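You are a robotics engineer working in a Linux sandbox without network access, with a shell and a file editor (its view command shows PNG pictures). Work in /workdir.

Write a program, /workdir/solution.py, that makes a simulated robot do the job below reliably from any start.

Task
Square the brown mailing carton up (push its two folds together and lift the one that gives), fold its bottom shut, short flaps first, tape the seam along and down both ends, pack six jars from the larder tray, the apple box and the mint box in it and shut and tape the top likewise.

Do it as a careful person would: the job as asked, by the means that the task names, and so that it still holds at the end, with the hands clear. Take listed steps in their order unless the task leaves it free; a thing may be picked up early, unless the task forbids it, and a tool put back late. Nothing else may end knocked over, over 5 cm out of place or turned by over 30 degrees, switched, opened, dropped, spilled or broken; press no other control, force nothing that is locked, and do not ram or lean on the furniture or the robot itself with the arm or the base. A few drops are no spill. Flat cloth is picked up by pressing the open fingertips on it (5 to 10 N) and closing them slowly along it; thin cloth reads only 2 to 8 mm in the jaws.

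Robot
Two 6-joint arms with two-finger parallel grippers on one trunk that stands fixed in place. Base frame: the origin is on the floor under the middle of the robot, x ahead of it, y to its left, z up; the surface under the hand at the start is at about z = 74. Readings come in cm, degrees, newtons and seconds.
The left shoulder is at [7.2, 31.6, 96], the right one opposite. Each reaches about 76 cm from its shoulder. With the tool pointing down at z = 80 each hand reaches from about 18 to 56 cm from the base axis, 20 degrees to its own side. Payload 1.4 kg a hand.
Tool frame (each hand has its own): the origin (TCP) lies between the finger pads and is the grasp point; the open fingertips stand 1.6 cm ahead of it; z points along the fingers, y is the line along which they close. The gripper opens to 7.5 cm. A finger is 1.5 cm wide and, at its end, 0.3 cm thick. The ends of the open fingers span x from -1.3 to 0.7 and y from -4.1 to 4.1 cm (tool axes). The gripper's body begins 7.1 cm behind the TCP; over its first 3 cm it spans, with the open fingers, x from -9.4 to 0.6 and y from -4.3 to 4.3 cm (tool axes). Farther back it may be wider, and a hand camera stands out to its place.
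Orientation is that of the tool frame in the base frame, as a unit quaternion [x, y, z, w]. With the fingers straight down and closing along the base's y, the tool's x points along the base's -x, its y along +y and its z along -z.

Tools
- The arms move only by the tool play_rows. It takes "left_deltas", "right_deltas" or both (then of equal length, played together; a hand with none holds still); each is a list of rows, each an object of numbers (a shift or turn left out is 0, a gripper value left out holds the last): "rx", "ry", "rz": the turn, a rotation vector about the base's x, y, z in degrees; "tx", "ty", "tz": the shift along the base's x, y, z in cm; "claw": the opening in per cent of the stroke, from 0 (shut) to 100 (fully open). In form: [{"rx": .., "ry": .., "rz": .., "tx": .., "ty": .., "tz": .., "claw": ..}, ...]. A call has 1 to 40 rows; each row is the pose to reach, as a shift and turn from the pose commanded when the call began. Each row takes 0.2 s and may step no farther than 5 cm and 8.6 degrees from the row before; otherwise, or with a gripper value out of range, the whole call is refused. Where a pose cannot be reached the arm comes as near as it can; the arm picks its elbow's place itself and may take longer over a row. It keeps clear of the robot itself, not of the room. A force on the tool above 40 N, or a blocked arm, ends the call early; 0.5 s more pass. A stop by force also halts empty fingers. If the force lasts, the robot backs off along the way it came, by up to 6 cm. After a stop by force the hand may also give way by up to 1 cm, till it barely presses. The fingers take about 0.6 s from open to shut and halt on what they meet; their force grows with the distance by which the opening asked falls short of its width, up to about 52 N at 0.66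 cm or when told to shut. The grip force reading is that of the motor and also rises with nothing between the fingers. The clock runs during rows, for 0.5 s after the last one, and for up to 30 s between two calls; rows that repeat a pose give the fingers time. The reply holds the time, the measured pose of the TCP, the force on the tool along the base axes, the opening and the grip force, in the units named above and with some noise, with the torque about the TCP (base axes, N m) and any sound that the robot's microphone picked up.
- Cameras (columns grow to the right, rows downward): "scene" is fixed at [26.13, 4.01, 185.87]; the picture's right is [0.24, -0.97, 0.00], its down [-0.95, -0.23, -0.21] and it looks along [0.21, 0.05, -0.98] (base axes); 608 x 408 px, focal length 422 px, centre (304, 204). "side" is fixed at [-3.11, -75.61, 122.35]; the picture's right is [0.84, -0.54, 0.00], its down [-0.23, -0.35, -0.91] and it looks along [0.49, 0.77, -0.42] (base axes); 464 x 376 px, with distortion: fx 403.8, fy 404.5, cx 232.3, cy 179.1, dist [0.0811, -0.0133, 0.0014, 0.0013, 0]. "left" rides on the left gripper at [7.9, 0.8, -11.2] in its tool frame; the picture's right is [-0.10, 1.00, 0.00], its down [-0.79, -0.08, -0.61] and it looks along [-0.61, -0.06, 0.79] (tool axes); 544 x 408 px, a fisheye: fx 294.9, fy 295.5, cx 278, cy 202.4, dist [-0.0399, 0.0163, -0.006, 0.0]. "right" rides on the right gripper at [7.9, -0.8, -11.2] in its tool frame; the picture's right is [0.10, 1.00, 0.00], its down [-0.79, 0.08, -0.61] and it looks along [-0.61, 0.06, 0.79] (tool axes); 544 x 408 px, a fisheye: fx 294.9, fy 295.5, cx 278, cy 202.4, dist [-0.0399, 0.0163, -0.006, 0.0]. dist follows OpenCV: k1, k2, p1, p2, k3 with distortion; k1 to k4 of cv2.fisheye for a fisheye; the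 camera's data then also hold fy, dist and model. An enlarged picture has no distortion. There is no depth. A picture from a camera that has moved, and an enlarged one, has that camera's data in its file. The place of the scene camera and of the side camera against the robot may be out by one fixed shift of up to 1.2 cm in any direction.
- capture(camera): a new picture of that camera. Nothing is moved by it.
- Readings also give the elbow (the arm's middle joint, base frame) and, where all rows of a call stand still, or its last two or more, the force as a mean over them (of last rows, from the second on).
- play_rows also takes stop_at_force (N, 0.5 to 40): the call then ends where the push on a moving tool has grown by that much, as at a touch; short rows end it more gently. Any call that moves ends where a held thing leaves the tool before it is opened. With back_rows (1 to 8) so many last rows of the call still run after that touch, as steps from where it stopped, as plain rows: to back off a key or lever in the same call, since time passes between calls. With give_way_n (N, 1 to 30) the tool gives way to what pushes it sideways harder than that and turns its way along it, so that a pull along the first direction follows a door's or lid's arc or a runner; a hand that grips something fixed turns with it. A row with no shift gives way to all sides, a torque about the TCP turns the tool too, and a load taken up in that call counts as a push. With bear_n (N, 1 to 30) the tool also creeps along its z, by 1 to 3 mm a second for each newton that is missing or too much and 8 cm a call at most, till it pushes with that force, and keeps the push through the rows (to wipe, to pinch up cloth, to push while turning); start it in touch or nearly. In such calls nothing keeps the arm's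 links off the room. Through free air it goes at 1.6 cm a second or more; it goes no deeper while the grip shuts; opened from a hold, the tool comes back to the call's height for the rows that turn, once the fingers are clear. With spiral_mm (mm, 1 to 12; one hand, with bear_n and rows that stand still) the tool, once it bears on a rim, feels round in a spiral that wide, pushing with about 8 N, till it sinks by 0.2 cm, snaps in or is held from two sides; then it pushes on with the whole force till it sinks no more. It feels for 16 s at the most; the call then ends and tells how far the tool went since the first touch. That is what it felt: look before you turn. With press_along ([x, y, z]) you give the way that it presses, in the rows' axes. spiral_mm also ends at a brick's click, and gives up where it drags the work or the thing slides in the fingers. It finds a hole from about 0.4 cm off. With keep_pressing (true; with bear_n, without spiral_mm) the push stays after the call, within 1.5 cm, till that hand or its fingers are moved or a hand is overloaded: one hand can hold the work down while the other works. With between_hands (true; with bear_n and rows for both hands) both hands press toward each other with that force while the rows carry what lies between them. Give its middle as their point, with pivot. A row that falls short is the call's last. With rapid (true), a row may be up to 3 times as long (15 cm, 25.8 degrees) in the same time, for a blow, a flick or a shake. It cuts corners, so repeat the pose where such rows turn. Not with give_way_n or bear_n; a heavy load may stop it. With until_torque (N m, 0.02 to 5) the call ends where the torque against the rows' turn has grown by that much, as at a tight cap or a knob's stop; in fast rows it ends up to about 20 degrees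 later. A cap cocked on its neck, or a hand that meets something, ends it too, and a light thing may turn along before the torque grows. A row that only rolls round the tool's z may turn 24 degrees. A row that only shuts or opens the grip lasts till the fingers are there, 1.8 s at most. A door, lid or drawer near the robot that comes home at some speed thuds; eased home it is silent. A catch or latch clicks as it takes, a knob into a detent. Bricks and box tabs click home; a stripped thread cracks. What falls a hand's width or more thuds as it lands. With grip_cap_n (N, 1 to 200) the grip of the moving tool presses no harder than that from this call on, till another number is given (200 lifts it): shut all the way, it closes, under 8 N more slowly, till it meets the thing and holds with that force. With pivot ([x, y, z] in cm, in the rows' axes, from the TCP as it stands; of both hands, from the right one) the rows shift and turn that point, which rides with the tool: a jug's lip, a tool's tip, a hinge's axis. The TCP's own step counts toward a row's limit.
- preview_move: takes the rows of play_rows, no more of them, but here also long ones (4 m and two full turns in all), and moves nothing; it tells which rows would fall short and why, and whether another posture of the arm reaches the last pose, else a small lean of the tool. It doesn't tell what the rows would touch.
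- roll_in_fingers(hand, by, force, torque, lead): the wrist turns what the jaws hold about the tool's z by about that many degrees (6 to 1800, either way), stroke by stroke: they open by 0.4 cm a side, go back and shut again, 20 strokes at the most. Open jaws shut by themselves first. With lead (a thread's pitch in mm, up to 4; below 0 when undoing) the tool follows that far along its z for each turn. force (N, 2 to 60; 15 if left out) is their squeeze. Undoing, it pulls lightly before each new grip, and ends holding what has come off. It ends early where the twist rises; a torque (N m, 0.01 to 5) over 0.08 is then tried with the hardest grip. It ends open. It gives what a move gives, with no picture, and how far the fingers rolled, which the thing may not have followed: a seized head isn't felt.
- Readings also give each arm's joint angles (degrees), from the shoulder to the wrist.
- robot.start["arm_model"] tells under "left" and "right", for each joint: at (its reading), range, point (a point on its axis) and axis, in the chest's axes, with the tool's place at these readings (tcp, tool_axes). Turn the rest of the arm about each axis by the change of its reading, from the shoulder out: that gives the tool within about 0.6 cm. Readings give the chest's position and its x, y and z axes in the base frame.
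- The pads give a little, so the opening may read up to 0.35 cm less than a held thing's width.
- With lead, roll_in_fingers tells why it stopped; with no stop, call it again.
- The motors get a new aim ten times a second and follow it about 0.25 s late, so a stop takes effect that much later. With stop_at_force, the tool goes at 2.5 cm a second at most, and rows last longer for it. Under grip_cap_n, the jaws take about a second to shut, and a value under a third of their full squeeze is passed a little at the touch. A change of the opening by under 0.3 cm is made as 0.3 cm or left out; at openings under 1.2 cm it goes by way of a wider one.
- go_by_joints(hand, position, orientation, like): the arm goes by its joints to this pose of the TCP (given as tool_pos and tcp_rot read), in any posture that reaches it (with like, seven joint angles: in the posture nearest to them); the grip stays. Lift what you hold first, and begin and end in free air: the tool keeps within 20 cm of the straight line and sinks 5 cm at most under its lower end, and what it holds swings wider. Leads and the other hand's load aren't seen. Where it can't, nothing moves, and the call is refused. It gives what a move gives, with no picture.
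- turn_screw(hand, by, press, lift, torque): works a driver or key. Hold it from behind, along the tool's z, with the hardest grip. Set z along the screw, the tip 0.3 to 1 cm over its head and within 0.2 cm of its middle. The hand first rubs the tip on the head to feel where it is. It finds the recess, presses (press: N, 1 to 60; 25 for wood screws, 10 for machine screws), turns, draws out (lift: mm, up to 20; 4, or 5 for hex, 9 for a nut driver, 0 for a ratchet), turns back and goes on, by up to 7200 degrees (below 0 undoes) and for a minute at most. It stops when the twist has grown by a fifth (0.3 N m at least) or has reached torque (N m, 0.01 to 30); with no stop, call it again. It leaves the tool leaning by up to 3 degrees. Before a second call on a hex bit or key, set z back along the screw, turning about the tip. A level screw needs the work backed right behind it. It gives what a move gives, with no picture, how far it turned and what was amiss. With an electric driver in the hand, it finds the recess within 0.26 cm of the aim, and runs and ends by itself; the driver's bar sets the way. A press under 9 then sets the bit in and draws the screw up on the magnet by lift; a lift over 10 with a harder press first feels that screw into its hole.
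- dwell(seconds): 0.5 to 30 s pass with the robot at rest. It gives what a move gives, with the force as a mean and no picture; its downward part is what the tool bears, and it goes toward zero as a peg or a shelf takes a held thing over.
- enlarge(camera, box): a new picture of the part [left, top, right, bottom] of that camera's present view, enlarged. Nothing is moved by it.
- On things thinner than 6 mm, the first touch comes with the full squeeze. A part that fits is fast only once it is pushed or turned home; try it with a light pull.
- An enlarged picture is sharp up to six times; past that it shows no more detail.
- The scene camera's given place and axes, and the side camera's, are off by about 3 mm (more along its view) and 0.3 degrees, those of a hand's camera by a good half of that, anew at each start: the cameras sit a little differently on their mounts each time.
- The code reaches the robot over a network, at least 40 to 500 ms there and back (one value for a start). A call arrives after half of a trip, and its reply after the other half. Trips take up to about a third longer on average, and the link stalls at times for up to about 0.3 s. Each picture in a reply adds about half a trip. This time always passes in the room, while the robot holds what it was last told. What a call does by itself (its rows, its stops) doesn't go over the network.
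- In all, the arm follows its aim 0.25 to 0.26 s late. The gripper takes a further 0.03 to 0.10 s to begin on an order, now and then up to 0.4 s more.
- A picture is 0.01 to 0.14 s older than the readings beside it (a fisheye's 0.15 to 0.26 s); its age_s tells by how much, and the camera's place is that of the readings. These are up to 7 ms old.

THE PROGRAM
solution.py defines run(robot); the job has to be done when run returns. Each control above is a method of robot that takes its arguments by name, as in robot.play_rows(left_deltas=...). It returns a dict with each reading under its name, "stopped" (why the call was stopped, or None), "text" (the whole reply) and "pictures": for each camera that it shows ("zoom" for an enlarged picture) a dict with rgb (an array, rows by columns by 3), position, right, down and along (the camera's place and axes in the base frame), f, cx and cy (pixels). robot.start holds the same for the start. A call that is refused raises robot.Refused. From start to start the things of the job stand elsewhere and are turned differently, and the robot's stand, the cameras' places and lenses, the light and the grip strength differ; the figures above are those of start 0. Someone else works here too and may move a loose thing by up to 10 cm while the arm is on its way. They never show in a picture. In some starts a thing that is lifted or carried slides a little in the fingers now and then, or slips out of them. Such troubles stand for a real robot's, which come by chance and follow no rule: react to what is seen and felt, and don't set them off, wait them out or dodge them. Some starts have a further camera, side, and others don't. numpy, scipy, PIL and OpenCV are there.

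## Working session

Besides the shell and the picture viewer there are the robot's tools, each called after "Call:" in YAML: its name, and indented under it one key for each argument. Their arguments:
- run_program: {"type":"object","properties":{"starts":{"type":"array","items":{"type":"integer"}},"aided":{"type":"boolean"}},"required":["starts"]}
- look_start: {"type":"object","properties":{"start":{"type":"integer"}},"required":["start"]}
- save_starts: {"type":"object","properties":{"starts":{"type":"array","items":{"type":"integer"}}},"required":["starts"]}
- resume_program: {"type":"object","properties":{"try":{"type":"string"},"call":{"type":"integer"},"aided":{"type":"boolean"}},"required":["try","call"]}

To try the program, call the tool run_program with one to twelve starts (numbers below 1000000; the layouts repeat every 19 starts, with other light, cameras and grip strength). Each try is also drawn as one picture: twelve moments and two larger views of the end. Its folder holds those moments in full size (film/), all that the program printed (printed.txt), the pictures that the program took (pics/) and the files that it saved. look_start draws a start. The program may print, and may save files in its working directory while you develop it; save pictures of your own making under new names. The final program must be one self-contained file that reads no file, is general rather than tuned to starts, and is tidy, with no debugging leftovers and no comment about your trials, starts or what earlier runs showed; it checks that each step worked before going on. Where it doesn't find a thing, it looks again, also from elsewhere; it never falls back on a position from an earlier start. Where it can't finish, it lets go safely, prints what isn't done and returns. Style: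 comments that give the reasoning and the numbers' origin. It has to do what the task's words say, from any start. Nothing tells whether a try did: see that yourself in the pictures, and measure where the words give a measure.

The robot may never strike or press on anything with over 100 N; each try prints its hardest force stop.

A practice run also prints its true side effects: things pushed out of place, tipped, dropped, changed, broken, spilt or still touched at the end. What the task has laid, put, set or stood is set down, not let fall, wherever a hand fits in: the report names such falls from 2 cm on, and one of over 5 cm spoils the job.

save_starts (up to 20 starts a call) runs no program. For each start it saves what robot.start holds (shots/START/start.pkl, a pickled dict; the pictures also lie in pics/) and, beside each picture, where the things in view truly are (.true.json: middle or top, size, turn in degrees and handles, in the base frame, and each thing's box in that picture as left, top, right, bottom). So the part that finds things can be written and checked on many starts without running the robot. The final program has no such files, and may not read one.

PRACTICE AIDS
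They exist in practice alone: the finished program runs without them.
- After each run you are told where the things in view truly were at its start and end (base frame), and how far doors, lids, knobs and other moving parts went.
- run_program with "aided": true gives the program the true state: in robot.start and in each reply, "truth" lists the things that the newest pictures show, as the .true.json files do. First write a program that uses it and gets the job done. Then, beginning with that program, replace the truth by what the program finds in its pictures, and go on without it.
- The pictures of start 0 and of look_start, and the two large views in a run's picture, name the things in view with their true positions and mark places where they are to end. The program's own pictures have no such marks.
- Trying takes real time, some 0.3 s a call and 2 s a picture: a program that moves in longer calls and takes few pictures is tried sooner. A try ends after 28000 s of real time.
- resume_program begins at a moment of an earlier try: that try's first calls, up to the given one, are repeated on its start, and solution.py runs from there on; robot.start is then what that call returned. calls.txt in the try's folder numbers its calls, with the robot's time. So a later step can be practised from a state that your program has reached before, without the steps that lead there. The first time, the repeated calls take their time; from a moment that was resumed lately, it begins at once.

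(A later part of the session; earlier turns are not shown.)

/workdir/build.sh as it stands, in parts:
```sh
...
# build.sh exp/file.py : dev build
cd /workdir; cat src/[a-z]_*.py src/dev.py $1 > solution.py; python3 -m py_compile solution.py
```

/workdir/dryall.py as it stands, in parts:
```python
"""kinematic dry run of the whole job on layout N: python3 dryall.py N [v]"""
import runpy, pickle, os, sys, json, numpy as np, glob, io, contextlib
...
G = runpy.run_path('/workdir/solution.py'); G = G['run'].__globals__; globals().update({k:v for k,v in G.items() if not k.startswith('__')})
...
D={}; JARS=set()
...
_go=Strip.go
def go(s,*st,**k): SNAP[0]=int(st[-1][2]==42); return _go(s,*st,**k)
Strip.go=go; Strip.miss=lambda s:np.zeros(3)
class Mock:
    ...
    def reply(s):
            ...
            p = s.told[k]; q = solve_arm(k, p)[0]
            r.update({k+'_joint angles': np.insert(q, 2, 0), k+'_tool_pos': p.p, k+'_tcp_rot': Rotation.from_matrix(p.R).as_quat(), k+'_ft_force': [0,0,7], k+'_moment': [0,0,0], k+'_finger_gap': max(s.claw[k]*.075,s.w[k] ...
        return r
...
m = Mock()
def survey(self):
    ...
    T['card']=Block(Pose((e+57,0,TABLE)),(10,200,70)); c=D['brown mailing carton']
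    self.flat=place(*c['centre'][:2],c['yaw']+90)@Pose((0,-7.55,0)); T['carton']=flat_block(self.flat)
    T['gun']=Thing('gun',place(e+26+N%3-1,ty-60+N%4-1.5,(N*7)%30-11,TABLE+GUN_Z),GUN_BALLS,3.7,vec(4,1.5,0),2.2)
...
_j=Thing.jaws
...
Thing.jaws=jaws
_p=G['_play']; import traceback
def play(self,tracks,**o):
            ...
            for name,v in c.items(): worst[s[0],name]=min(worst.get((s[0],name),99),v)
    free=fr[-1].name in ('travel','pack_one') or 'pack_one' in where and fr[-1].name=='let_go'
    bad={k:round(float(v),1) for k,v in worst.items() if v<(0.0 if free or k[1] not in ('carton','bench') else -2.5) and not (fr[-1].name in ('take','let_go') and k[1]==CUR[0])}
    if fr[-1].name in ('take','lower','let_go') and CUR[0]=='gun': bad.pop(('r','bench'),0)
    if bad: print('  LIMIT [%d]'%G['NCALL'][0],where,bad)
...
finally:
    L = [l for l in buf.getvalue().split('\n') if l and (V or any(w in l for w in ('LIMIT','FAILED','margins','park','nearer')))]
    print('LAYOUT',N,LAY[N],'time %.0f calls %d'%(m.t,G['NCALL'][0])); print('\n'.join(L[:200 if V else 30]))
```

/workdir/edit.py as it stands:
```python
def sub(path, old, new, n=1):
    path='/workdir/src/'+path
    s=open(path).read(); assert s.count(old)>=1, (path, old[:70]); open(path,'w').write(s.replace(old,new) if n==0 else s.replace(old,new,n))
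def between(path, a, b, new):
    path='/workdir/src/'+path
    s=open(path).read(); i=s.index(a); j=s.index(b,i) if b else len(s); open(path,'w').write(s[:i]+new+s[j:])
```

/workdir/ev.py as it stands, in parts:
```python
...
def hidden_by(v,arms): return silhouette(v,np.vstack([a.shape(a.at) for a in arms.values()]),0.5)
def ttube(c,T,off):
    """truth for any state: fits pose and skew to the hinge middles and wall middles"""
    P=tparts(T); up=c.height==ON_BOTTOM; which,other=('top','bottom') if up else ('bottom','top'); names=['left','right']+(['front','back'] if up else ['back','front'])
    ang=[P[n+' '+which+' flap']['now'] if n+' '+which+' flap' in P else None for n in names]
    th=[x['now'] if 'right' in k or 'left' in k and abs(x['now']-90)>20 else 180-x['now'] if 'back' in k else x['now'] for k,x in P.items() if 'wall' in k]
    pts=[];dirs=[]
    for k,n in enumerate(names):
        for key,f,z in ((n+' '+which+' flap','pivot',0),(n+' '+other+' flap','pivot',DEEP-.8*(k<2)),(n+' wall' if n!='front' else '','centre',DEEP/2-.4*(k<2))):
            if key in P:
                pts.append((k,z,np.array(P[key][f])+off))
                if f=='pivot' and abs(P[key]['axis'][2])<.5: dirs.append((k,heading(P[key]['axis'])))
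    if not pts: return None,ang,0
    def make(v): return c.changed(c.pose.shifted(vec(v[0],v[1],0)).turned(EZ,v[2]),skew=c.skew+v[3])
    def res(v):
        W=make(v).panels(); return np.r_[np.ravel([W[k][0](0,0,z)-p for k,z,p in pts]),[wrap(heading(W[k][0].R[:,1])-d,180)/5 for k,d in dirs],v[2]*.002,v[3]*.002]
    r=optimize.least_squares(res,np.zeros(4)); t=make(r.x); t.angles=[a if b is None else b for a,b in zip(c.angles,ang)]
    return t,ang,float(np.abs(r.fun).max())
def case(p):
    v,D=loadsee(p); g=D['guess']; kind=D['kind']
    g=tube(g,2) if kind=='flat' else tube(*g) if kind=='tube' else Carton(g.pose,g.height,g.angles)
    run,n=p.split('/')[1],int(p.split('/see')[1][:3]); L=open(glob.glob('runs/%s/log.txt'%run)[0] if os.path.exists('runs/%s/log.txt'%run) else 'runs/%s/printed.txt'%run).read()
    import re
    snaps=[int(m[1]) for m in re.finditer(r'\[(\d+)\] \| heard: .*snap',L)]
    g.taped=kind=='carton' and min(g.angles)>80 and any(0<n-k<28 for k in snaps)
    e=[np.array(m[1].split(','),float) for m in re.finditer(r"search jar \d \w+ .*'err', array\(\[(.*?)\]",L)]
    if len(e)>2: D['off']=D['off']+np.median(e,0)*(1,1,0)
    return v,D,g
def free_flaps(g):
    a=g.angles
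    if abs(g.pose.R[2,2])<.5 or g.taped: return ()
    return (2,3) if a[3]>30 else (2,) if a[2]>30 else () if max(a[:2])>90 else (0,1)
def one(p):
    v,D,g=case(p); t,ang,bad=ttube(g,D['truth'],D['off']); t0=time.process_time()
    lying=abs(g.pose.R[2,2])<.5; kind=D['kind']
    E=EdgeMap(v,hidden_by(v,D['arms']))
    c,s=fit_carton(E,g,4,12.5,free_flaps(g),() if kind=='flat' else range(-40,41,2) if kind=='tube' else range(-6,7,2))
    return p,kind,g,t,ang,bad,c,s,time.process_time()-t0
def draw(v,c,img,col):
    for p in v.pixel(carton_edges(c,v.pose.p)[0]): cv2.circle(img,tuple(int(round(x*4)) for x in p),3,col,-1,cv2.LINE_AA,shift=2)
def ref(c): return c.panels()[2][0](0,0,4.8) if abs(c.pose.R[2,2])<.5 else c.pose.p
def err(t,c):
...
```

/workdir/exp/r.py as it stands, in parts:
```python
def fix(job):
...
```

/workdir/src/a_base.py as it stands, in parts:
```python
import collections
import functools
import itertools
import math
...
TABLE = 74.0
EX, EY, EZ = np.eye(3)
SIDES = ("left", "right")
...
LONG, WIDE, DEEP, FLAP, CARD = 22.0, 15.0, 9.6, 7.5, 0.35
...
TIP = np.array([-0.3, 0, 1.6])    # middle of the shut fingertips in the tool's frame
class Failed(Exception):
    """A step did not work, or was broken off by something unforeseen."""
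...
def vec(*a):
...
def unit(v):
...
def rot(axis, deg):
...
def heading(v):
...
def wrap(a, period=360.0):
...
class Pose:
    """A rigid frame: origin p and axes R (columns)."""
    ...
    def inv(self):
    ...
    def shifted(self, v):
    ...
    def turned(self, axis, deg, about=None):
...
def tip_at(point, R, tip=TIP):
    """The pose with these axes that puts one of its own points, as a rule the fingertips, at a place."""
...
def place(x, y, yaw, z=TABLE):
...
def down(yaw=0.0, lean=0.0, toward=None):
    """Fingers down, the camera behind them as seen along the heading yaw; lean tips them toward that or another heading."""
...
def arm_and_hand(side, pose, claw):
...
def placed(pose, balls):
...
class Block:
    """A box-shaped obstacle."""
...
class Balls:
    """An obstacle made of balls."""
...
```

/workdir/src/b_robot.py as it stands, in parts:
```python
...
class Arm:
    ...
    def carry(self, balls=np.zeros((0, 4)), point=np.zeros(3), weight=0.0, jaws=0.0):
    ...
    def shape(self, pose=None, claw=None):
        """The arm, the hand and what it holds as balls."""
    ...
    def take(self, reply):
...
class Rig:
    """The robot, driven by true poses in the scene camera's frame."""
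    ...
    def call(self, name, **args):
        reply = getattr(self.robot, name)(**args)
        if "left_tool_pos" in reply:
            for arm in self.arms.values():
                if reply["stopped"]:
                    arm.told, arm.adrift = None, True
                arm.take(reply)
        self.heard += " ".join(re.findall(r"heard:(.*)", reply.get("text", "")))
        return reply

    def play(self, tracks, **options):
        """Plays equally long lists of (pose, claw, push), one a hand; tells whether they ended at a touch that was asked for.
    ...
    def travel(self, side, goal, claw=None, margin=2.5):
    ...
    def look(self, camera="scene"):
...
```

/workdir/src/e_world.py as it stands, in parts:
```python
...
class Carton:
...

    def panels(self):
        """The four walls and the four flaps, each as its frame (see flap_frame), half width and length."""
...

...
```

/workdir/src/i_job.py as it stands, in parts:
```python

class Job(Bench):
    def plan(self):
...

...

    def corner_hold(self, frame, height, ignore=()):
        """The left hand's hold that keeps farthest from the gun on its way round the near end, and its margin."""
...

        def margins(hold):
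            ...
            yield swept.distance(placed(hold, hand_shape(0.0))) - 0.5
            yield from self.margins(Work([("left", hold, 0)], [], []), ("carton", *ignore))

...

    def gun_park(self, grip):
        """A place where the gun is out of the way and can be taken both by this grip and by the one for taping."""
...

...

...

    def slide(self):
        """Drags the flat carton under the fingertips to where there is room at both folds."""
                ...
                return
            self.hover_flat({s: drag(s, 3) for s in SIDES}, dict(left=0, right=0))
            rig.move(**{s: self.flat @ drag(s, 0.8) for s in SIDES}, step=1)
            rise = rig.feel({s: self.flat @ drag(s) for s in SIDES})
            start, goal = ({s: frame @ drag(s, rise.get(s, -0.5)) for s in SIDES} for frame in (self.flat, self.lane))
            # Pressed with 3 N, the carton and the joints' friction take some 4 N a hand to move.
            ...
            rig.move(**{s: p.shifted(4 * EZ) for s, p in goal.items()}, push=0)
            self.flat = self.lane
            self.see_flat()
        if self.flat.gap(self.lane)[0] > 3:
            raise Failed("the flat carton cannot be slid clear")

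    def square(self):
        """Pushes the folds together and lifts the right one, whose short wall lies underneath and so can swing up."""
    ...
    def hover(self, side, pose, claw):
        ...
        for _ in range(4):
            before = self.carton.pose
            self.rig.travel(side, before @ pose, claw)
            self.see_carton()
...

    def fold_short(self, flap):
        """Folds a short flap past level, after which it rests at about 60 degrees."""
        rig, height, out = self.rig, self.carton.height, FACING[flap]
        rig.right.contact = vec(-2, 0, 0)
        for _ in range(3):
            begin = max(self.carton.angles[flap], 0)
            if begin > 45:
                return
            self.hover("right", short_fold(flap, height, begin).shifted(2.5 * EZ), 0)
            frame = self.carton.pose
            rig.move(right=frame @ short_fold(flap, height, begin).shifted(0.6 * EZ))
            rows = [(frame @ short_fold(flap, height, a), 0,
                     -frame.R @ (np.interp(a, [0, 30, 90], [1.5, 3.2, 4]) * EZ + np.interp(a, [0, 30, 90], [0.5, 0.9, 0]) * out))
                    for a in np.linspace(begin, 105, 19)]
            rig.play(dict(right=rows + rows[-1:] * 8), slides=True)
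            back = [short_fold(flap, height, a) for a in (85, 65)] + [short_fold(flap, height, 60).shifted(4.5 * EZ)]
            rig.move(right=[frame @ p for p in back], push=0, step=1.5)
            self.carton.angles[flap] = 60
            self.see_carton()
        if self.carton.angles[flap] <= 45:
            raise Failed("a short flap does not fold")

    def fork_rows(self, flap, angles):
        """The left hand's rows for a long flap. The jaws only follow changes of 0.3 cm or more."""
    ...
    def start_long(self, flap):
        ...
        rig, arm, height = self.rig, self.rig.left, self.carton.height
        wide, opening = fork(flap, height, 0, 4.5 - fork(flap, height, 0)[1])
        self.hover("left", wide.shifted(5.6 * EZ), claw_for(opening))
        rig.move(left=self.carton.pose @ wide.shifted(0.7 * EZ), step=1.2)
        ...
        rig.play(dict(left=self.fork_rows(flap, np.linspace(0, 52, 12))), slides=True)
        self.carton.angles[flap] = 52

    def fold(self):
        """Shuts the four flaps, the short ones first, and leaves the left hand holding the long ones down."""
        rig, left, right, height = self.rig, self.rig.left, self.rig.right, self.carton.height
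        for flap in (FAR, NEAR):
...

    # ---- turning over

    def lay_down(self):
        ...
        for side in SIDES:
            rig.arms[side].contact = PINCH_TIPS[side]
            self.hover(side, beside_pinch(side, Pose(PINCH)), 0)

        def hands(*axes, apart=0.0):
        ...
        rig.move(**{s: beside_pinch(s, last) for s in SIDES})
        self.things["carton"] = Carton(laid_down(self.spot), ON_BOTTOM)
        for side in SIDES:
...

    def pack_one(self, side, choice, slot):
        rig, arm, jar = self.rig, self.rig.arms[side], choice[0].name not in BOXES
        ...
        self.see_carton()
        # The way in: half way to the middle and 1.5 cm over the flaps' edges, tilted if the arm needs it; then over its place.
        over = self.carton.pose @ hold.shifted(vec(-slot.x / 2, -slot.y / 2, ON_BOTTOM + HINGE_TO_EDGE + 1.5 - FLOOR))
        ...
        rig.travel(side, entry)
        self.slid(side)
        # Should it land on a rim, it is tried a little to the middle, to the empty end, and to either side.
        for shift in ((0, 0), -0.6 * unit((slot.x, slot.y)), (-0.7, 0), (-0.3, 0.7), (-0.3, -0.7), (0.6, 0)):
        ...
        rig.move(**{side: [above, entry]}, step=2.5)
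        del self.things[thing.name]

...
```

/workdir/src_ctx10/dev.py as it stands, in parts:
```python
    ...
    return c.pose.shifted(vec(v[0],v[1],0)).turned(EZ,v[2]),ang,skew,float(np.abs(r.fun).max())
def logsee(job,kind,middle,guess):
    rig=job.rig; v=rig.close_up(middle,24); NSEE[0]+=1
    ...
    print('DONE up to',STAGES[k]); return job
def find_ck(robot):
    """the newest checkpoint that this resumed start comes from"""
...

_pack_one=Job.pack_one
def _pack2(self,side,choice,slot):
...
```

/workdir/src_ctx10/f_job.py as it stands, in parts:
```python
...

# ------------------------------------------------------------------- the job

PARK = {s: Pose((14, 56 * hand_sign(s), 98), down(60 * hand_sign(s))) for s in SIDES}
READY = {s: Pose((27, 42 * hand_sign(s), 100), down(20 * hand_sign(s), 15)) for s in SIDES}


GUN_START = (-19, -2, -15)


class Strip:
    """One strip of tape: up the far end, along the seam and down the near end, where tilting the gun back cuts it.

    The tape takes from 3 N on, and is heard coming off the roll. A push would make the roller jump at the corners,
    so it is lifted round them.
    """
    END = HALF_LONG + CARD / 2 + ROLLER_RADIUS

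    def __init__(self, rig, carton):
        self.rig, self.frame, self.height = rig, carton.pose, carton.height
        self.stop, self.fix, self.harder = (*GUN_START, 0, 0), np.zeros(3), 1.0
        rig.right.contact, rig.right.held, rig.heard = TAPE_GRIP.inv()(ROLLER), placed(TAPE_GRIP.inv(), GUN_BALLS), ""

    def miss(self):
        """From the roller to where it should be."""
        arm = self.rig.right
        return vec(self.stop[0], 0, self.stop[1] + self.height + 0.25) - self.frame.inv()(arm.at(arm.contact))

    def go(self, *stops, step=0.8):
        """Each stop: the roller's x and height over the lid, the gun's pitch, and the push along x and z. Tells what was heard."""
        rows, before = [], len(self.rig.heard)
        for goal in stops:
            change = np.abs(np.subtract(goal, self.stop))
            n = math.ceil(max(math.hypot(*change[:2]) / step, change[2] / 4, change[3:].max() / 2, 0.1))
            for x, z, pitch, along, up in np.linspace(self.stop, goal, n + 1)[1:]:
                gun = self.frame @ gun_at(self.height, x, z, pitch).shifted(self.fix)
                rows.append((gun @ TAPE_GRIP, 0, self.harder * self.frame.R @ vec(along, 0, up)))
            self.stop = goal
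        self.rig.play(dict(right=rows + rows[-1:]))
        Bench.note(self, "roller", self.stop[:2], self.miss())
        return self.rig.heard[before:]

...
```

```bash
cd /workdir && python3 - <<'E'
from edit import *
J='i_job.py'
between(J,'class Job(Bench):','    def corner_hold','''# ------------------------------------------------------------------- the job

class Job(Bench):
    def __init__(self, robot):
        Bench.__init__(self, robot)
        self.packed = {}      # each packed thing's pose in the carton's frame
        self.maybe = []       # other ways in which the carton may be, should the present step be broken off

    # ---- planning

    def plan(self):
        """Chooses where the carton is squared, taped and packed, and where the gun waits meanwhile."""
        gun = self.things["tape gun"]
        gone = ("carton", "bench", gun.name)
        squaring, bottom, laying, top = squaring_work(), sealing_work(ON_FLAPS), laying_work(), sealing_work(ON_BOTTOM)

        def sealing_place(work, height, near):
            def margins(frame):
                if height == ON_BOTTOM:     # the packed carton has to leave the gun's own place free
                    yield gun.distance(placed(frame, work.shapes[0]))
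                yield from self.margins(work.at(frame), gone)
                yield self.corner_hold(frame, height, gone)[1]
            return best(places(np.arange(34, 49), np.arange(-14, 9), range(110, 139, 4), near), margins)

        self.standing, a = sealing_place(bottom, ON_FLAPS, place(42, -7, 126))
        self.upright, b = sealing_place(top, ON_BOTTOM, place(40, -2, 122))

        def lane_margins(flat):
            yield from self.margins(squaring.at(flat), gone)
            yield self.slant_for(tube(flat, 90), self.standing, gone)[1]

        def spot_margins(spot):
            yield from self.margins(laying.at(spot), gone)
            yield self.slant_for(laid_down(spot), self.upright, gone)[1]

        self.lane, c = best(places(np.arange(40, 53, 1.5), np.arange(-24, 9, 1.5), range(-15, 16, 5), self.flat), lane_margins)
        self.spot, d = best(places(np.arange(38, 53, 2), np.arange(-14, 5, 2), range(100, 126, 5), place(42, -6, 115)), spot_margins)
        works = [squaring.at(self.lane), bottom.at(self.standing), laying.at(self.spot), top.at(self.upright)]
        balls = np.vstack([b for w in works for b in w.shapes[:2] + [arm_and_hand(*hold) for hold in w.holds]])
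        taken = Balls(balls[balls[:, 2] - balls[:, 3] < TABLE + 9])
        grip, _ = self.handiest("right", gun, gun.grips())

        def parking_margins(pose):
            yield self.support(pose(np.array([HUB, ROLLER, (-1, 0, 0)]))) - 1
            for g in (TAPE_GRIP, grip):
                yield from self.reach("right", gun, g, pose)
            yield from self.margins(Work([], [gun.shape(pose)], []), ("bench", gun.name))
            yield taken.distance(gun.shape(pose))

        self.parking, e = best(places(np.arange(16, 55, 2), np.arange(-66, -10, 2), range(-180, 180, 10),
                                      place(35, -46, 60, TABLE + GUN_Z)), parking_margins)
        self.note("margins", a, b, c, d, e)
        if min(a, b, c, d, e) < -0.5:
            raise Failed("there is no room on the bench to work in")

    def slant_for(self, carton, goal, ignore=("carton", "bench")):
        """The slant at which the left hand can best raise the carton, and its margin."""
        return best(SLANTS, lambda s: self.margins(raising_work(carton, goal, s), ignore))

''')
sub(J,'def corner_hold(self, frame, height, ignore=()):','def corner_hold(self, frame, height, ignore=("carton", "bench")):')
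sub(J,'Work([("left", hold, 0)], [], []), ("carton", *ignore))','Work([("left", hold, 0)], [], []), ignore)')
between(J,'    def gun_park(','    def slide(self):','''    # ---- keeping track of the carton

    def see_carton(self, others=(), flaps=(), skews=()):
        """Fits the carton, or one of the other ways in which it may be, to a new picture; tells how far it has moved."""
        rig, before = self.rig, self.carton.pose
        # A carton that a hand presses on cannot have gone far.
        held = any(arm.push.any() for arm in rig.arms.values())
        for guesses in ([self.carton, *others], []):
            view = rig.close_up(self.carton.middle, 24)
            edges = EdgeMap(view, silhouette(view, np.vstack([arm.shape(arm.at) for arm in rig.arms.values()]), 0.5))
            fit = max((fit_carton(edges, guess, *((4, 12.5) if held else (12, 25)), flaps, skews)
                       for guess in guesses or [self.carton]), key=lambda f: f.score)
            self.note_fit(view, fit)
            if fit.share < 0.03:
                if held:
                    break
                raise Failed("cannot make out the carton")
            off_middle = np.linalg.norm(fit.carton.middle - self.carton.middle)
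            self.things["carton"] = fit.carton
            if off_middle < 5:
                break
        for name, pose in self.packed.items():
            self.things[name].pose = self.carton.pose @ pose
        return change(before, self.carton.pose)

    def hover(self, claw, **poses):
        """Brings the hands to poses in the carton's frame, following the carton if it is moved meanwhile."""
        for _ in range(4):
            for side, pose in poses.items():
                self.rig.travel(side, self.carton.pose @ pose, claw[side] if isinstance(claw, dict) else claw)
            if self.see_carton() < 2:
                return
        raise Failed("the carton does not keep still")

    # ---- squaring

    @property
    def flat(self):
        """The frame of the carton as it lies flat, or lay before its walls were raised."""
        return self.carton.pose @ tube(Pose(), 90 + self.carton.skew).pose.inv()

    def hover_flat(self, claw, **poses):
        shift = self.carton.pose.inv() @ self.flat
        self.hover(claw, **{side: shift @ pose for side, pose in poses.items()})

''')
sub(J,'self.hover_flat({s: drag(s, 3) for s in SIDES}, dict(left=0, right=0))','self.hover_flat(0, **{s: drag(s, 3) for s in SIDES})')
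sub(J,'''            self.flat = self.lane
            self.see_flat()
''','''            self.things["carton"] = tube(self.lane, FLAT)
            self.see_carton([before])
''')
sub(J,'''            start, goal = ({s: frame @ drag''','''            before = self.carton
            start, goal = ({s: frame @ drag''')
between(J,'    def square(self):','    def fold_short','''    def raise_walls(self):
        """Pushes the folds together and lifts the right one, whose short wall lies underneath and so can swing up.
        Tells by how much the right hand felt the bench to be higher than thought."""
        rig, left, right, begin = self.rig, self.rig.left, self.rig.right, 90 + self.carton.skew
        rise = dict(left=0, right=0)

        def hands(angle, apart=0.0, up=0.0):
            return dict(left=self.flat @ left_stop(apart, rise["left"] + up), right=self.flat @ right_lift(angle, apart, rise["right"] + up))

        def press(angle, force, **how):
            poses = hands(angle)
            way = unit(poses["left"](LEFT_STOP) - poses["right"](RIGHT_LIFT))
            rig.move(**poses, push=dict(left=-force * way, right=force * way), rows=3, **how)
            return np.linalg.norm(left.at(LEFT_STOP) - right.at(RIGHT_LIFT))

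        for force in (13, 18, 24):
            if begin < 12:
                self.slide()
            left.contact, right.contact = LEFT_STOP, RIGHT_LIFT
            self.hover_flat(dict(left=0, right=100), left=left_stop(1.2, 3.5), right=right_lift(begin, 1.2, 3.5))
            rig.move(**hands(begin, 1.2, 0.6), step=1.5)
            if begin >= 12:
                break
            touch = hands(FLAT, 1.2)
            rise.update(rig.feel(dict(left=touch["left"], right=touch["right"].shifted(-0.75 * EZ))))
            rig.move(**hands(FLAT, 1.2), push=0)
            rig.move(**hands(FLAT), step=0.4)
            span = press(FLAT, 6, step=0.5, hold=1)
            press(10, 6, step=0.5)
            press(10, force, step=0.5, hold=1)
            press(16, force - 2, step=0.8)
            # At 28 degrees the folds are 1.1 cm nearer to each other; a carton that only tilts keeps its length.
            shrunk = span - press(28, force - 5, step=0.8)
            self.note("shrunk", rise, span, shrunk)
            if shrunk > 0.6:
                break
            press(FLAT, 3, step=0.8)
            rig.move(**hands(FLAT, 1.2), push=0)
            rig.move(**hands(FLAT, 1.2, 3.5))
            rise.update(left=0, right=0)
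            self.see_carton()
        else:
            raise Failed("the carton's folds do not give")
        for angle, force in ((max(begin, 38), 6), (max(begin, 50), 4), (max(begin, 70), 3), (90, 2)):
            press(angle, force, step=0.8)
        self.things["carton"] = tube(self.flat, 90)
        self.see_carton()
        return rise["right"]

    def square(self):
        rig = self.rig
        if self.carton.skew > -12:
            return
        self.maybe = [tube(self.lane, angle) for angle in (FLAT, 45, 90)]
        rise = self.raise_walls()

        # The creases spring back by some 43 degrees, so the walls are folded that far past square and held a while.
        def astride(angle, **how):
            return self.flat @ right_straddle(angle, **how).shifted(rise * EZ)

        axes = self.flat.R
        rig.move(right=[astride(90, lean=29, drop=1.0), astride(92)], step=0.8, turn=4)
        rig.move(right=astride(92), push=axes @ vec(0, 2, -7), rows=3)
        rig.move(left=rig.left.aim.shifted(axes @ vec(0, 3, 3)), push=0)
        rig.travel("left", READY["left"])
        rig.move(right=[astride(a) for a in np.arange(96, 133, 4)], push=axes @ vec(0, 1, -6), step=1)
        rig.call("dwell", seconds=8)
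        rig.move(right=[astride(115)] + [astride(a).shifted(axes @ vec(0, -1, 1)) for a in (100, 85)], push=0, step=0.8)
        rig.move(right=rig.right.aim.shifted(axes @ vec(-3, -4, 4)))
        rig.travel("right", READY["right"])
        self.see_carton(self.maybe[:2], skews=range(-60, 31, 2))
        if self.carton.skew <= -12:
            raise Failed("the carton does not stay square")

    def stand(self, goal):
        """Takes the lying carton by the upper one of the flaps that face the robot and stands it up, these flaps on top.
        A standing one is moved by the same flap."""
        rig, arm, height = self.rig, self.rig.left, self.carton.height

        def there():
            return not self.carton.lying and change(self.carton.pose, goal) < 5

        if there():
            return
        arm.contact = TIP
        slant, _ = self.slant_for(self.carton, goal)
        hold = flap_hold(height, slant, 18 * self.carton.lying)
        self.hover(100, left=hold.shifted(-5 * hold.R[:, 2]))
        before, grip = self.carton, self.carton.pose @ hold
        path = raising(before, goal, slant)
        self.maybe = [before, before.changed(goal), before.changed(tip_at(
            vec(*goal.p[:2], TABLE + HALF_WIDE + CARD / 2), goal.R @ rot(EX, -90), vec(0, 0, height - DEEP / 2)))]
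        rig.move(left=grip, step=1.5)
        rig.move(left=grip, claw=0, hold=4, grip_cap_n=20)
        if not 0.1 < arm.gap < 1:
            raise Failed("cannot get hold of the carton's flap")
        arm.carry(jaws=arm.gap)
        rig.move(left=path, step=1.5, turn=5)
        end = goal @ flap_hold(height, slant, 0)
        rig.move(left=end, step=0.5, turn=3)
        arm.carry()
        self.things["carton"] = before.changed(goal)
        rig.move(left=end, claw=50, hold=2, grip_cap_n=200)
        rig.move(left=end.shifted(-5 * end.R[:, 2]))
        rig.travel("left", READY["left"])
        self.see_carton(self.maybe[::2], skews=range(-8, 9, 2) if height == ON_FLAPS else ())
        if not there():
            raise Failed("the carton does not stand where it should")

    # ---- folding

''')
between(J,'    def fold_short','    def fork_rows','''    def fold_short(self, flap):
        """Folds a short flap past level, after which it rests at about 60 degrees."""
        rig, height, out = self.rig, self.carton.height, FACING[flap]
        rig.right.contact = vec(-2, 0, 0)
        for _ in range(3):
            begin = max(self.carton.angles[flap], 0)
            if begin > 40:
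                return
            self.hover(0, right=short_fold(flap, height, begin).shifted(2.5 * EZ))
            frame = self.carton.pose
            rig.move(right=frame @ short_fold(flap, height, begin).shifted(0.6 * EZ))
            rows = [(frame @ short_fold(flap, height, a), 0,
                     -frame.R @ (np.interp(a, [0, 30, 90], [1.5, 3.2, 4]) * EZ + np.interp(a, [0, 30, 90], [0.5, 0.9, 0]) * out))
                    for a in np.linspace(begin, 105, 19)]
            rig.play(dict(right=rows + rows[-1:] * 8))
            back = [short_fold(flap, height, a) for a in (85, 65)] + [short_fold(flap, height, 60).shifted(4.5 * EZ)]
            rig.move(right=[frame @ p for p in back], push=0, step=1.5)
            self.carton.angles[flap] = 60
            self.see_carton(flaps=[flap])
        if self.carton.angles[flap] <= 40:
            raise Failed("a short flap does not fold")

''')
sub(J,', slides=True)',')',0)
sub(J,'self.hover("left", wide.shifted(5.6 * EZ), claw_for(opening))','self.hover(claw_for(opening), left=wide.shifted(5.6 * EZ))')
sub(J,'''        self.carton.angles[flap] = 52
''','''        self.carton.angles[flap] = 52
        self.see_carton(flaps=[flap])
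        if self.carton.angles[flap] < 25:
            raise Failed("a long flap does not fold")
''')
between(J,'    def fold(self):','    # ---- turning over','''    def fold_first(self):
        """A long flap jams on a short one that is not level, so the right hand bars both till the first lies over them."""
        rig, height = self.rig, self.carton.height
        rig.right.contact = vec(-5, 0, -1.55)
        rig.move(right=self.carton.pose @ bar(height, 5.5), claw=0)
        rig.move(right=self.carton.pose @ bar(height, -0.5), push=-5 * EZ, step=0.8)
        self.carton.angles[:2] = 95, 95
        self.start_long(FIRST)
        rises = (-0.5, -0.5, 0.5, 3, 5.5, 6, 6, 6, 6, 6, 6)
        rig.play(dict(left=self.fork_rows(FIRST, (52, 55, 57, 58, 62, 68, 75, 82, 90)),
                      right=[(self.carton.pose @ bar(height, r), 0, -5 * EZ * (r < 0)) for r in rises]))

    def fold(self):
        """Shuts the four flaps, the short ones first, and leaves the left hand holding the long ones down."""
        rig, left, right, height = self.rig, self.rig.left, self.rig.right, self.carton.height
        if min(self.carton.angles[FIRST:]) > 36:
            return self.press_long()
        above_pin = Pose((-3, 0, height + 8), down(-90, 24))
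        if self.carton.angles[FIRST] > 36:
            self.start_long(FIRST)
            rig.play(dict(left=self.fork_rows(FIRST, np.linspace(52, 90, 9))))
            rig.travel("right", self.carton.pose @ above_pin, 0)
        else:
            self.fold_short(FAR)
            self.fold_short(NEAR)
            self.hover(0, right=bar(height, 5.5))
            self.fold_first()
            rig.move(right=self.carton.pose @ above_pin)
        self.carton.angles[:3] = 90, 90, 90
        self.see_carton()

        # Pinning that flap with 14 N also holds the carton against the push on the second.
        right.contact = TIP_EDGE
        rig.move(right=self.carton.pose @ pin(height).shifted(1.5 * EZ), step=2)
        rig.move(right=self.carton.pose @ pin(height), push=-14 * EZ, step=0.5)
        self.check_level(right, "first")
        rig.move(left=left.aim.shifted(self.carton.pose.R @ vec(1, 0, 2.5)), push=0, step=1)
        rig.move(left=left.aim.shifted(self.carton.pose.R @ vec(9, 0, 4)))
        self.start_long(SECOND)
        rig.play(dict(left=self.fork_rows(SECOND, np.linspace(52, 90, 9))))
        left.contact = TIP_EDGE
        rig.move(left=left.aim, push=-20 * EZ, rows=3)
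        rig.move(right=self.carton.pose @ pin(height).shifted(4 * EZ), push=0, step=1.2)
        self.carton.angles[SECOND] = 90
        right.contact = TIP
        self.check_level(left, "second")

    def check_level(self, arm, which):
        """A hand that presses a flap shut has to end at the height of the lid."""
        self.note("level", which, arm.at(arm.contact)[2] - arm.aim(arm.contact)[2])
        if arm.at(arm.contact)[2] - arm.aim(arm.contact)[2] > 1.5:
            raise Failed("the %s long flap does not shut" % which)

    def press_long(self):
        """Both long flaps, which rest about half shut, are pressed level by the left hand's two fingertips."""
        rig, height = self.rig, self.carton.height
        pose, gap = fork(SECOND, height, 90, 1.5)
        rig.left.contact = TIP_EDGE
        self.hover(claw_for(gap), left=pose.shifted(7.5 * EZ))
        rig.move(left=self.carton.pose @ pose, push=-7 * EZ, step=0.8)
        rig.move(left=rig.left.aim, push=-20 * EZ, rows=3)
        self.carton.angles = [90] * 4
        self.check_level(rig.left, "second")

    # ---- taping

    def fetch_gun(self, gun):
        """Brings the gun to the carton's far end, hanging as it should."""
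        for _ in range(3):
            if self.take("right", gun, [TAPE_GRIP]) is None:
                raise Failed("the tape gun is out of reach")
            self.hover(0, right=gun_at(self.carton.height, *GUN_START) @ TAPE_GRIP)
            meant = self.rig.right.at @ TAPE_GRIP.inv()
            found, score = find_held_gun(self.rig.look("right"), meant)
            self.note("held gun", score, (meant.inv() @ found)(ROLLER) - ROLLER)
            if score > 0.05 and np.linalg.norm(found(ROLLER) - meant(ROLLER)) < 1.5:
                return
            self.put("right", self.parking)
        raise Failed("the tape gun keeps sliding in the fingers")

    def lay_strip(self):
        """With the left hand on the shut flaps and the gun in the right: one strip. Tells whether it is whole."""
        rig = self.rig
        strip = Strip(rig, self.carton)
        whole = strip.begin()
        if whole:
            # The tape now holds the flaps; the left hand makes way and holds the carton by its corner.
            corner, _ = self.corner_hold(self.carton.pose, self.carton.height)
            rig.move(left=rig.left.aim.shifted(2.5 * EZ), push=0, step=1)
            rig.move(left=corner.shifted(2 * EZ), claw=0)
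            rig.move(left=corner, step=0.7)
            rig.move(left=corner, push=-15 * EZ, rows=3)
            whole = strip.end()
        self.note("strip", whole, strip.harder)
        self.carton.taped = whole
        strip.let_up()
        rig.move(left=rig.left.aim.shifted(2.5 * EZ), push=0, step=1)
        rig.move(left=rig.left.aim.shifted(4 * EZ - 3 * rig.left.aim.R[:, 2]), step=1.5)
        rig.travel("left", READY["left"])
        strip.leave()
        rig.right.contact = rig.left.contact = TIP

    def tape(self):
        gun = self.things["tape gun"]
        if not self.carton.taped:
            if not self.rig.left.push.any():
                if self.handiest("right", gun, [TAPE_GRIP])[1] < 0.8:
                    self.bring(gun, self.parking)
                self.fold()
            self.fetch_gun(gun)
            self.lay_strip()
            self.put("right", self.parking)
        self.bring(gun, self.parking)
        self.see_carton([self.carton.released()])
        if not self.carton.taped:
            raise Failed("the tape does not hold the flaps from end to end")

''')
sub(J,'self.hover(side, beside_pinch(side, Pose(PINCH)), 0)\n','''self.hover(0, **{s: beside_pinch(s, Pose(PINCH)) for s in SIDES})
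        self.maybe = [self.carton, laid_down(self.spot), Carton(self.spot @ Pose((0, -10, 0)), ON_BOTTOM)]
''')
sub(J,'''            rig.arms[side].contact = PINCH_TIPS[side]
            self.hover(0''','''            rig.arms[side].contact = PINCH_TIPS[side]
        self.hover(0''')
between(J,'        self.things["carton"] = Carton(laid_down','    def pack_one','''        self.things["carton"] = laid_down(self.spot)
        for side in SIDES:
            rig.arms[side].contact = TIP
            rig.travel(side, READY[side])
        self.see_carton(self.maybe[::2])

    def turn_over(self):
        if self.carton.height == ON_FLAPS:
            self.lay_down()
        if self.carton.height == ON_FLAPS:
            raise Failed("the carton does not turn over")
        self.stand(self.upright)

    # ---- packing

''')
between(J,'    def pack_one','        # The way in','''    def pack(self, side, names, slot):
        """Packs one of the named things: one that has been begun with, else the nearest that is handy."""
        rig, arm = self.rig, self.rig.arms[side]
        choice = sorted((self.things[n] for n in names if n not in self.packed), key=lambda t: (t.home is None, t.centre[0]))
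        thing, tall = choice[0], choice[0].tall
        grips = [top_grip(yaw, slot.lean) for yaw in (sorted(range(-180, 180, 15), key=abs) if isinstance(thing, Jar) else (0, 180))]
        if thing.home is None:
            thing = next((t for t in choice if self.handiest(side, t, grips)[1] > 0.8), thing)
        other = SIDES[side == "left"]
        rig.travel(other, READY[other])
        grip = self.fetch(side, thing, grips)
        hold = slot_pose(slot, tall) @ top_grip(0, slot.lean)
        self.see_carton()
''')
sub(J,'''        self.slid(side)
''','')
between(J,'        del self.things[thing.name]','','''')''' if False else None,'''        found = self.search(thing, rig.look(side), thing.centre, 5)
        self.note("packed", thing.name, found and frame.inv()(found.p) - frame.inv()(thing.pose.p))
        self.packed[thing.name] = frame.inv() @ thing.pose

    def close_top(self):
        for name in self.packed:
            del self.things[name]
        self.packed = {}
        self.fold()

    def return_gun(self):
        gun = self.things["tape gun"]
        self.bring(gun, gun.home)
        self.clear_view(READY)
        self.refind(gun)
        if change(gun.pose, gun.home) > 3.5:
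            raise Failed("the tape gun is not back in its place")

    # ---- the whole

    def steps(self):
        jars = ["jar %d" % k for k in range(1, 7)]
        return [("look the bench over", self.survey), ("find room to work in", self.plan),
                ("move the tape gun aside", lambda: self.bring(self.things["tape gun"], self.parking)),
                ("square the carton up", self.square), ("stand it bottom up", lambda: self.stand(self.standing)),
                ("fold the bottom shut", self.fold), ("tape the bottom", self.tape), ("turn the carton over", self.turn_over),
                *[("pack jar %d" % (k + 1), functools.partial(self.pack, "left", jars, SLOTS[k])) for k in range(6)],
                *[("pack the " + name, functools.partial(self.pack, "right", [name], slot)) for name, slot in zip(BOXES, SLOTS[6:])],
                ("fold the top shut", self.close_top), ("tape the top", self.tape), ("put the tape gun back", self.return_gun)]

    def recover(self):
        """Takes both hands clear and looks how things stand."""
        for side in reversed(SIDES):
            self.withdraw(side)
        if "tray" not in self.things:
            return
        carton = self.things["carton"] = self.carton if self.carton.taped else self.carton.released()
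        if carton.lying:
            self.see_carton(self.maybe, skews=range(-88, 31, 4) if carton.height == ON_FLAPS else ())
        else:
            self.see_carton(self.maybe, [f for f in range(4) if carton.angles[f] > 0 and (f >= FIRST or carton.angles[FIRST] < 30)
                                         and not carton.taped])
        for thing in self.loose():
            if thing.fallen:
                self.refind(thing)

    def persist(self, step, tries=5):
        """Does a step. Each one starts from how things stand, so after a mishap it is simply begun again."""
        for attempt in range(tries):
            try:
                if attempt:
                    self.recover()
                step()
                self.maybe = []
                return
            except Failed as mishap:
                self.note("MISHAP", mishap)
                if attempt == tries - 1:
                    raise

    def give_up(self):
        """Lets go of everything, and puts the gun back if that can still be done."""
        gun = self.things.get("tape gun") or self.in_hand.get("right", [None])[0]
        for last in [self.recover] + [self.return_gun] * (isinstance(gun, Gun) and gun.home is not None):
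            try:
                self.persist(last, 2)
            except Failed:
                pass
''') if False else None
E
python3 - <<'E'
import sys; sys.path.insert(0,'/workdir')
s=open('/workdir/src/i_job.py').read(); print(s[s.index('    def pack(self, side'):][-900:])
E
```

```text
              arm.catch_up()
            if self.lower(side, way_down):
                break
            self.note("blocked", frame.inv()(arm.at.p) - hold.p)
            rig.move(**{side: arm.aim.shifted(1.5 * EZ)})
            self.see_carton()
        else:
            raise Failed("the %s does not go into the carton" % thing.name)
        hold = frame @ hold
        rig.move(**{side: Pose((*hold.p[:2], arm.aim.p[2]), hold.R)}, step=0.7)
        self.let_go(side, hold @ grip.inv(), 0.5)
        rig.move(**{side: [above, entry]}, step=2.5)
        del self.things[thing.name]

    def pack(self):
        for slot in SLOTS[:6]:
            self.pack_one("left", [t for name, t in self.things.items() if name.startswith("jar")], slot)
        self.rig.travel("left", READY["left"])
        for name, slot in zip(BOXES, SLOTS[6:]):
            self.pack_one("right", [self.things[name]], slot)
```

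```bash
cd /workdir && python3 - <<'E'
from edit import *
J='i_job.py'
between(J,'        del self.things[thing.name]','','''        found = self.search(thing, rig.look(side), thing.centre, 5)
        self.note("packed", thing.name, found and frame.inv()(found.p) - frame.inv()(thing.pose.p))
        self.packed[thing.name] = frame.inv() @ thing.pose

    def close_top(self):
        for name in self.packed:
            del self.things[name]
        self.packed = {}
        self.fold()

    def return_gun(self):
        gun = self.things["tape gun"]
        self.bring(gun, gun.home)
        self.clear_view(READY)
        self.refind(gun)
        if change(gun.pose, gun.home) > 3.5:
            raise Failed("the tape gun is not back in its place")

    # ---- the whole

    def steps(self):
        jars = ["jar %d" % k for k in range(1, 7)]
        return [("look the bench over", self.survey), ("find room to work in", self.plan),
                ("move the tape gun aside", lambda: self.bring(self.things["tape gun"], self.parking)),
                ("square the carton up", self.square), ("stand it bottom up", lambda: self.stand(self.standing)),
                ("fold the bottom shut", self.fold), ("tape the bottom", self.tape), ("turn the carton over", self.turn_over),
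                *[("pack jar %d" % (k + 1), functools.partial(self.pack, "left", jars, SLOTS[k])) for k in range(6)],
                *[("pack the " + name, functools.partial(self.pack, "right", [name], slot)) for name, slot in zip(BOXES, SLOTS[6:])],
                ("fold the top shut", self.close_top), ("tape the top", self.tape), ("put the tape gun back", self.return_gun)]

    def recover(self):
        """Takes both hands clear and looks how things stand."""
        for side in reversed(SIDES):
            self.withdraw(side)
        if self.parking is None:
            return
        if not self.carton.taped:
            self.things["carton"] = self.carton.released()
        unsquared = self.carton.lying and self.carton.height == ON_FLAPS
        self.see_carton(self.maybe, self.in_work, range(-88, 31, 4) if unsquared else ())
        for thing in self.loose():
            if thing.fallen:
                self.refind(thing)

    def persist(self, step, tries=5):
        """Does a step. Each one starts from how things stand, so after a mishap it is simply begun again."""
        for attempt in range(tries):
            try:
                if attempt:
                    self.recover()
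                step()
                self.maybe, self.in_work = [], []
                return
            except Failed as mishap:
                self.note("MISHAP", mishap)
                if attempt == tries - 1:
                    raise

    def give_up(self):
        """Lets go of everything, and puts the gun back if that can still be done."""
        with contextlib.suppress(Failed):
            self.persist(self.recover, 1)
        gun = self.things.get("tape gun")
        if gun and gun.home:
            with contextlib.suppress(Failed):
                self.persist(self.return_gun, 2)
        for side in SIDES:
            with contextlib.suppress(Failed):
                self.withdraw(side)


def run(robot):
    job = Job(robot)
    steps = job.steps()
    for k, (name, step) in enumerate(steps):
        try:
            job.persist(step)
        except Failed as reason:
            job.give_up()
            print("Not done: %s (%s)." % (", ".join(name for name, _ in steps[k:]), reason))
            return
    print("Done: the carton is packed and taped.")
''')
sub(J,'''        self.maybe = []       # other ways in which the carton may be, should the present step be broken off
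''','''        self.parking = None
        # Should the present step be broken off: other ways in which the carton may then be, and the flap that was in work.
        self.maybe, self.in_work = [], []
''')
sub(J,'self.note_fit(view, fit)','self.note("fit", view, fit)')
sub(J,'''                return
            self.hover(0, right=short_fold(''','''                return
            self.in_work = [flap]
            self.hover(0, right=short_fold(''')
sub(J,'''        wide, opening = fork(flap, height, 0, 4.5''','''        self.in_work = [flap]
        wide, opening = fork(flap, height, 0, 4.5''')
sub(J,'''    def lay_strip(self):
        """With the left hand on the shut flaps and the gun in the right: one strip. Tells whether it is whole."""''','''    def lay_strip(self):
        """One strip, with the left hand on the shut flaps and the gun in the right."""''')
sub('a_base.py','import collections\n','import collections\nimport contextlib\n')
sub('b_robot.py','''        reply = getattr(self.robot, name)(**args)
''','''        try:
            reply = getattr(self.robot, name)(**args)
        except self.robot.Refused as refusal:
            for arm in self.arms.values():
                arm.told, arm.aim, arm.adrift = arm.read, arm.at, True
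            raise Failed("a call was refused: %s" % refusal)
''')
sub('e_world.py','''    def panels(self):''','''    def released(self):
        """With neither hand nor tape on them, flaps spring back to some 55 degrees; a long one keeps the short ones down."""
        angles = [a if k < FIRST and self.angles[FIRST] > 30 else min(a, 55) for k, a in enumerate(self.angles)]
        return Carton(self.pose, self.height, angles, self.skew)

    def panels(self):''')
# ---- dev
s=open('src/dev.py').read()
i=s.index('def logsee('); 
s=s[:i]+'''def ttube(c,T,off):
    """truth for any state: fits pose and skew to the hinge middles and wall middles"""
    P=tparts(T); up=c.height==ON_BOTTOM; which,other=('top','bottom') if up else ('bottom','top'); names=['left','right']+(['front','back'] if up else ['back','front'])
    ang=[P[n+' '+which+' flap']['now'] if n+' '+which+' flap' in P else None for n in names]
    pts=[];dirs=[]
    for k,n in enumerate(names):
        for key,f,z in ((n+' '+which+' flap','pivot',0),(n+' '+other+' flap','pivot',DEEP-.8*(k<2)),(n+' wall' if n!='front' else '','centre',DEEP/2-.4*(k<2))):
            if key in P:
                pts.append((k,z,np.array(P[key][f])+off))
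                if f=='pivot' and abs(P[key]['axis'][2])<.5: dirs.append((k,heading(P[key]['axis'])))
    if not pts: return None,ang,0
    def make(v): return c.changed(c.pose.shifted(vec(v[0],v[1],0)).turned(EZ,v[2]),skew=c.skew+v[3])
    def res(v):
        W=make(v).panels(); return np.r_[np.ravel([W[k][0](0,0,z)-p for k,z,p in pts]),[wrap(heading(W[k][0].R[:,1])-d,180)/5 for k,d in dirs],v[2]*.002,v[3]*.002]
    r=optimize.least_squares(res,np.zeros(4)); t=make(r.x); t.angles=[a if b is None else b for a,b in zip(c.angles,ang)]
    return t,ang,float(np.abs(r.fun).max())
def dump(name,view,**d):
    cv2.imwrite(name+'.png',view.rgb[...,::-1])
    pickle.dump(dict(view=_plain({k:x for k,x in view.__dict__.items() if k not in ('rgb','points','seen')}),truth=Rig.truth,**_plain(d)),open(name+'.pkl','wb'))
def _note2(self,*w):
    if w[0]!='fit': return _note(self,*w)
    view,fit=w[1:]; c=fit.carton; g=self.carton; d=g.pose.R.T@(c.middle-g.middle); o=''
    dump('see%03d'%NCALL[0],view,guess=g,fit=c,off=self.off,arms=self.rig.arms)
    if AIDED[0]:
        t,ang,bad=ttube(c,None,self.off)
        if t is not None: o='| err %s %.0f A %s sk %.0f bad %.1f'%((c.middle-t.middle)[:2].round(1),wrap(heading(c.pose.R[:,0])-heading(t.pose.R[:,0])),[None if a is None else round(a) for a in ang],t.skew,bad)
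    _note(self,'C %s%s at (%.1f %.1f %.0f) moved %s %.0f s %.0f/%.2f A %s sk %.0f'%('L' if c.lying else 'SU'[c.height==ON_BOTTOM],'T'*c.taped,*c.middle[:2],heading(c.pose.R[:,0]),d.round(1),wrap(heading(c.pose.R[:,0])-heading(g.pose.R[:,0])),fit.score,fit.share,[round(a) for a in c.angles],c.skew),o)
Bench.note=_note2; Bench.off=np.zeros(3)
def tthing(job,thing,near):
    n='red tape gun' if isinstance(thing,Gun) else 'jar' if isinstance(thing,Jar) else thing.name
    return min(truth(n),key=lambda t:np.linalg.norm(t['centre']+job.off-near),default=None)
_search=Bench.search
def _search2(self,thing,view,near,half):
    r=_search(self,thing,view,near,half); mid=vec(2.33,1.62,0) if isinstance(thing,Gun) else thing.middle
    t=tthing(self,thing,(r or thing.pose)(mid)) if AIDED[0] else None
    dump('find%03d'%NCALL[0],view,name=thing.name,near=near,half=half,things=self.things,true=t,off=self.off,corner=self.corner)
    _note(self,'search',thing.name,'F'*thing.fallen,view.model or 'scene','NONE' if r is None else 'moved %s up %s'%((r(mid)-thing.pose(mid))[:2].round(1),r.R[2].round(1)),'' if t is None else '| true %s yaw %.0f tilt %s'%(np.round(t['centre']+self.off,1),t['yaw'],t.get('tilt'))+('' if r is None else ' err %s'%(r(mid)-t['centre']-self.off).round(1)))
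    return r
Bench.search=_search2
_fhg=find_held_gun
def find_held_gun(view,gun):
    dump('held%03d'%NCALL[0],view,gun=gun); return _fhg(view,gun)
_pack=Job.pack
def _pack2(self,side,names,slot):
    _pack(self,side,names,slot)
    if DRY or not AIDED[0]: return
    P=self.carton.pose; o=[(np.linalg.norm(P.inv()(t['centre']+self.off)[:2]-slot[:2]),P.inv()(t['centre']+self.off),t) for t in Rig.truth if t['name'] in ('jar',*BOXES)]
    if o: d,p,t=min(o,key=lambda e:e[0]); _note(self,'   true place off',p[:2]-slot[:2],'z',p[2],'tilt',t.get('tilt'))
Job.pack=_pack2
def stages(robot,first=0,last=99,run=None,fix=lambda job:0):
    AIDED[0]='truth' in robot.start
    job=begin(robot,run,str(first-1)) if run else begin(robot)
    fix(job); steps=job.steps()
    for k in range(first,min(last+1,len(steps))):
        print('=====',k,steps[k][0],'call',NCALL[0],'t %.0f'%Rig.time); t0=time.process_time(); STAGE[0]=k
        try: job.persist(steps[k][1])
        except Failed as e:
            print('FAILED',k,steps[k][0],e)
            if not DRY: snap(job.rig,vec(42,-4,82),half=30); job.give_up()
            return job
        if k==0 and not DRY:
            job.off=np.zeros(3)
            if AIDED[0]: job.off=job.flat.p-(tbox(robot.start['truth']+list(LAST.values()))@Pose((0,-7.55,0))).p
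            print('corner',job.corner,'off',job.off,{n:(t.pose.p[:2].round(1).tolist(),round(heading(t.pose.R[:,0]))) for n,t in job.things.items() if isinstance(t,Thing)})
        if k==1: print(*['%s (%.1f %.1f %.0f)'%(n,*p.p[:2],heading(p.R[:,0])) for n in ('flat','lane','standing','spot','upright','parking') for p in [getattr(job,n,None)] if p],'cpu %.0f'%(time.process_time()-t0))
        if not DRY: checkpoint(job,str(k))
    print('DONE up to',k); return job
STAGE=[0]
'''+s[s.index('def find_ck('):s.index('_pack_one=Job.pack_one')]
open('src/dev.py','w').write(s)
s=open('dryall.py').read()
s=s.replace("SNAP[0]=int(st[-1][2]==42)","SNAP[0]=int(st[-1][2]==44)").replace("k+'_finger_force': 0","k+'_finger_force': 20")
i,j=s.index("    self.flat=place"),s.index("_p=G['_play']")
s=s[:i]+'''    T['carton']=tube(place(*c['centre'][:2],c['yaw']+90)@Pose((0,-7.55,0)),FLAT)
    T['tape gun']=Gun('tape gun',place(e+26+N%3-1,ty-60+N%4-1.5,(N*7)%30-11,TABLE+GUN_Z))
    for k,p in enumerate(sorted(JARS)): T['jar %d'%(k+1)]=Jar('jar %d'%(k+1),Pose((*p[:2],81)))
    T['tray']=Block(Pose((e+25.5,ty,TABLE+.7)),(25.8,18.4,1.4))
    for n in BOXES: T[n]=Box(n,BOXES[n]); T[n].pose=place(*D[n]['centre'][:2],D[n]['yaw'],81.2)
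Bench.survey=survey; Bench.refind=lambda *a:0; Bench.search=lambda *a:None; Job.see_carton=lambda *a,**k:0; Rig.look=lambda *a:None
G['find_held_gun']=lambda v,g:(g,1)
CUR=['']
for K in (Jar,Box,Gun):
    def jaws(s,g,_j=K.jaws): m.width=_j(s,g); CUR[0]=s.name; return m.width
    K.jaws=jaws
'''+s[j:]
s=s.replace("'pack_one'","'pack'").replace("CUR[0]=='gun'","CUR[0]=='tape gun'").replace("('LIMIT','FAILED','margins','park','nearer')","('LIMIT','FAILED','margins','shift','MISHAP')")
open('dryall.py','w').write(s)
s=open('ev.py').read(); i,j=s.index('def ttube'),s.index('def case'); open('ev.py','w').write(s[:i]+s[j:])
E
cat > exp/all.py <<'E'
def run(robot):
    resume(robot,99)
E
./build.sh exp/all.py && export OMP_NUM_THREADS=1 && time python3 dryall.py 6 2>&1 | tail -32 | cut -c1-190
```

```text
LAYOUT 6 (24, 21.5) time 757 calls 332
[1] 0s margins 2.19 1.83 2.63 4.16 2.11
[1] 0s shift tape gun 4 True 1.22 ('right', array([ 30.7, -46.7,  76.9]), array([0., 0., 1.]))
[209] 0s shift apple box 15 True 3.97 ('right', array([ 41. , -54. ,  77.6]), array([0., 0., 1.]))
[234] 0s shift mint box 10 True 5.02 ('right', array([ 41. , -54. ,  77.6]), array([0., 0., 1.]))
[320] 0s shift tape gun 17 True 2.65 ('right', array([ 53. , -36.4,  76.9]), array([0., 0., 1.]))
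real	0m42.669s
user	0m42.482s
sys	0m0.092s
```

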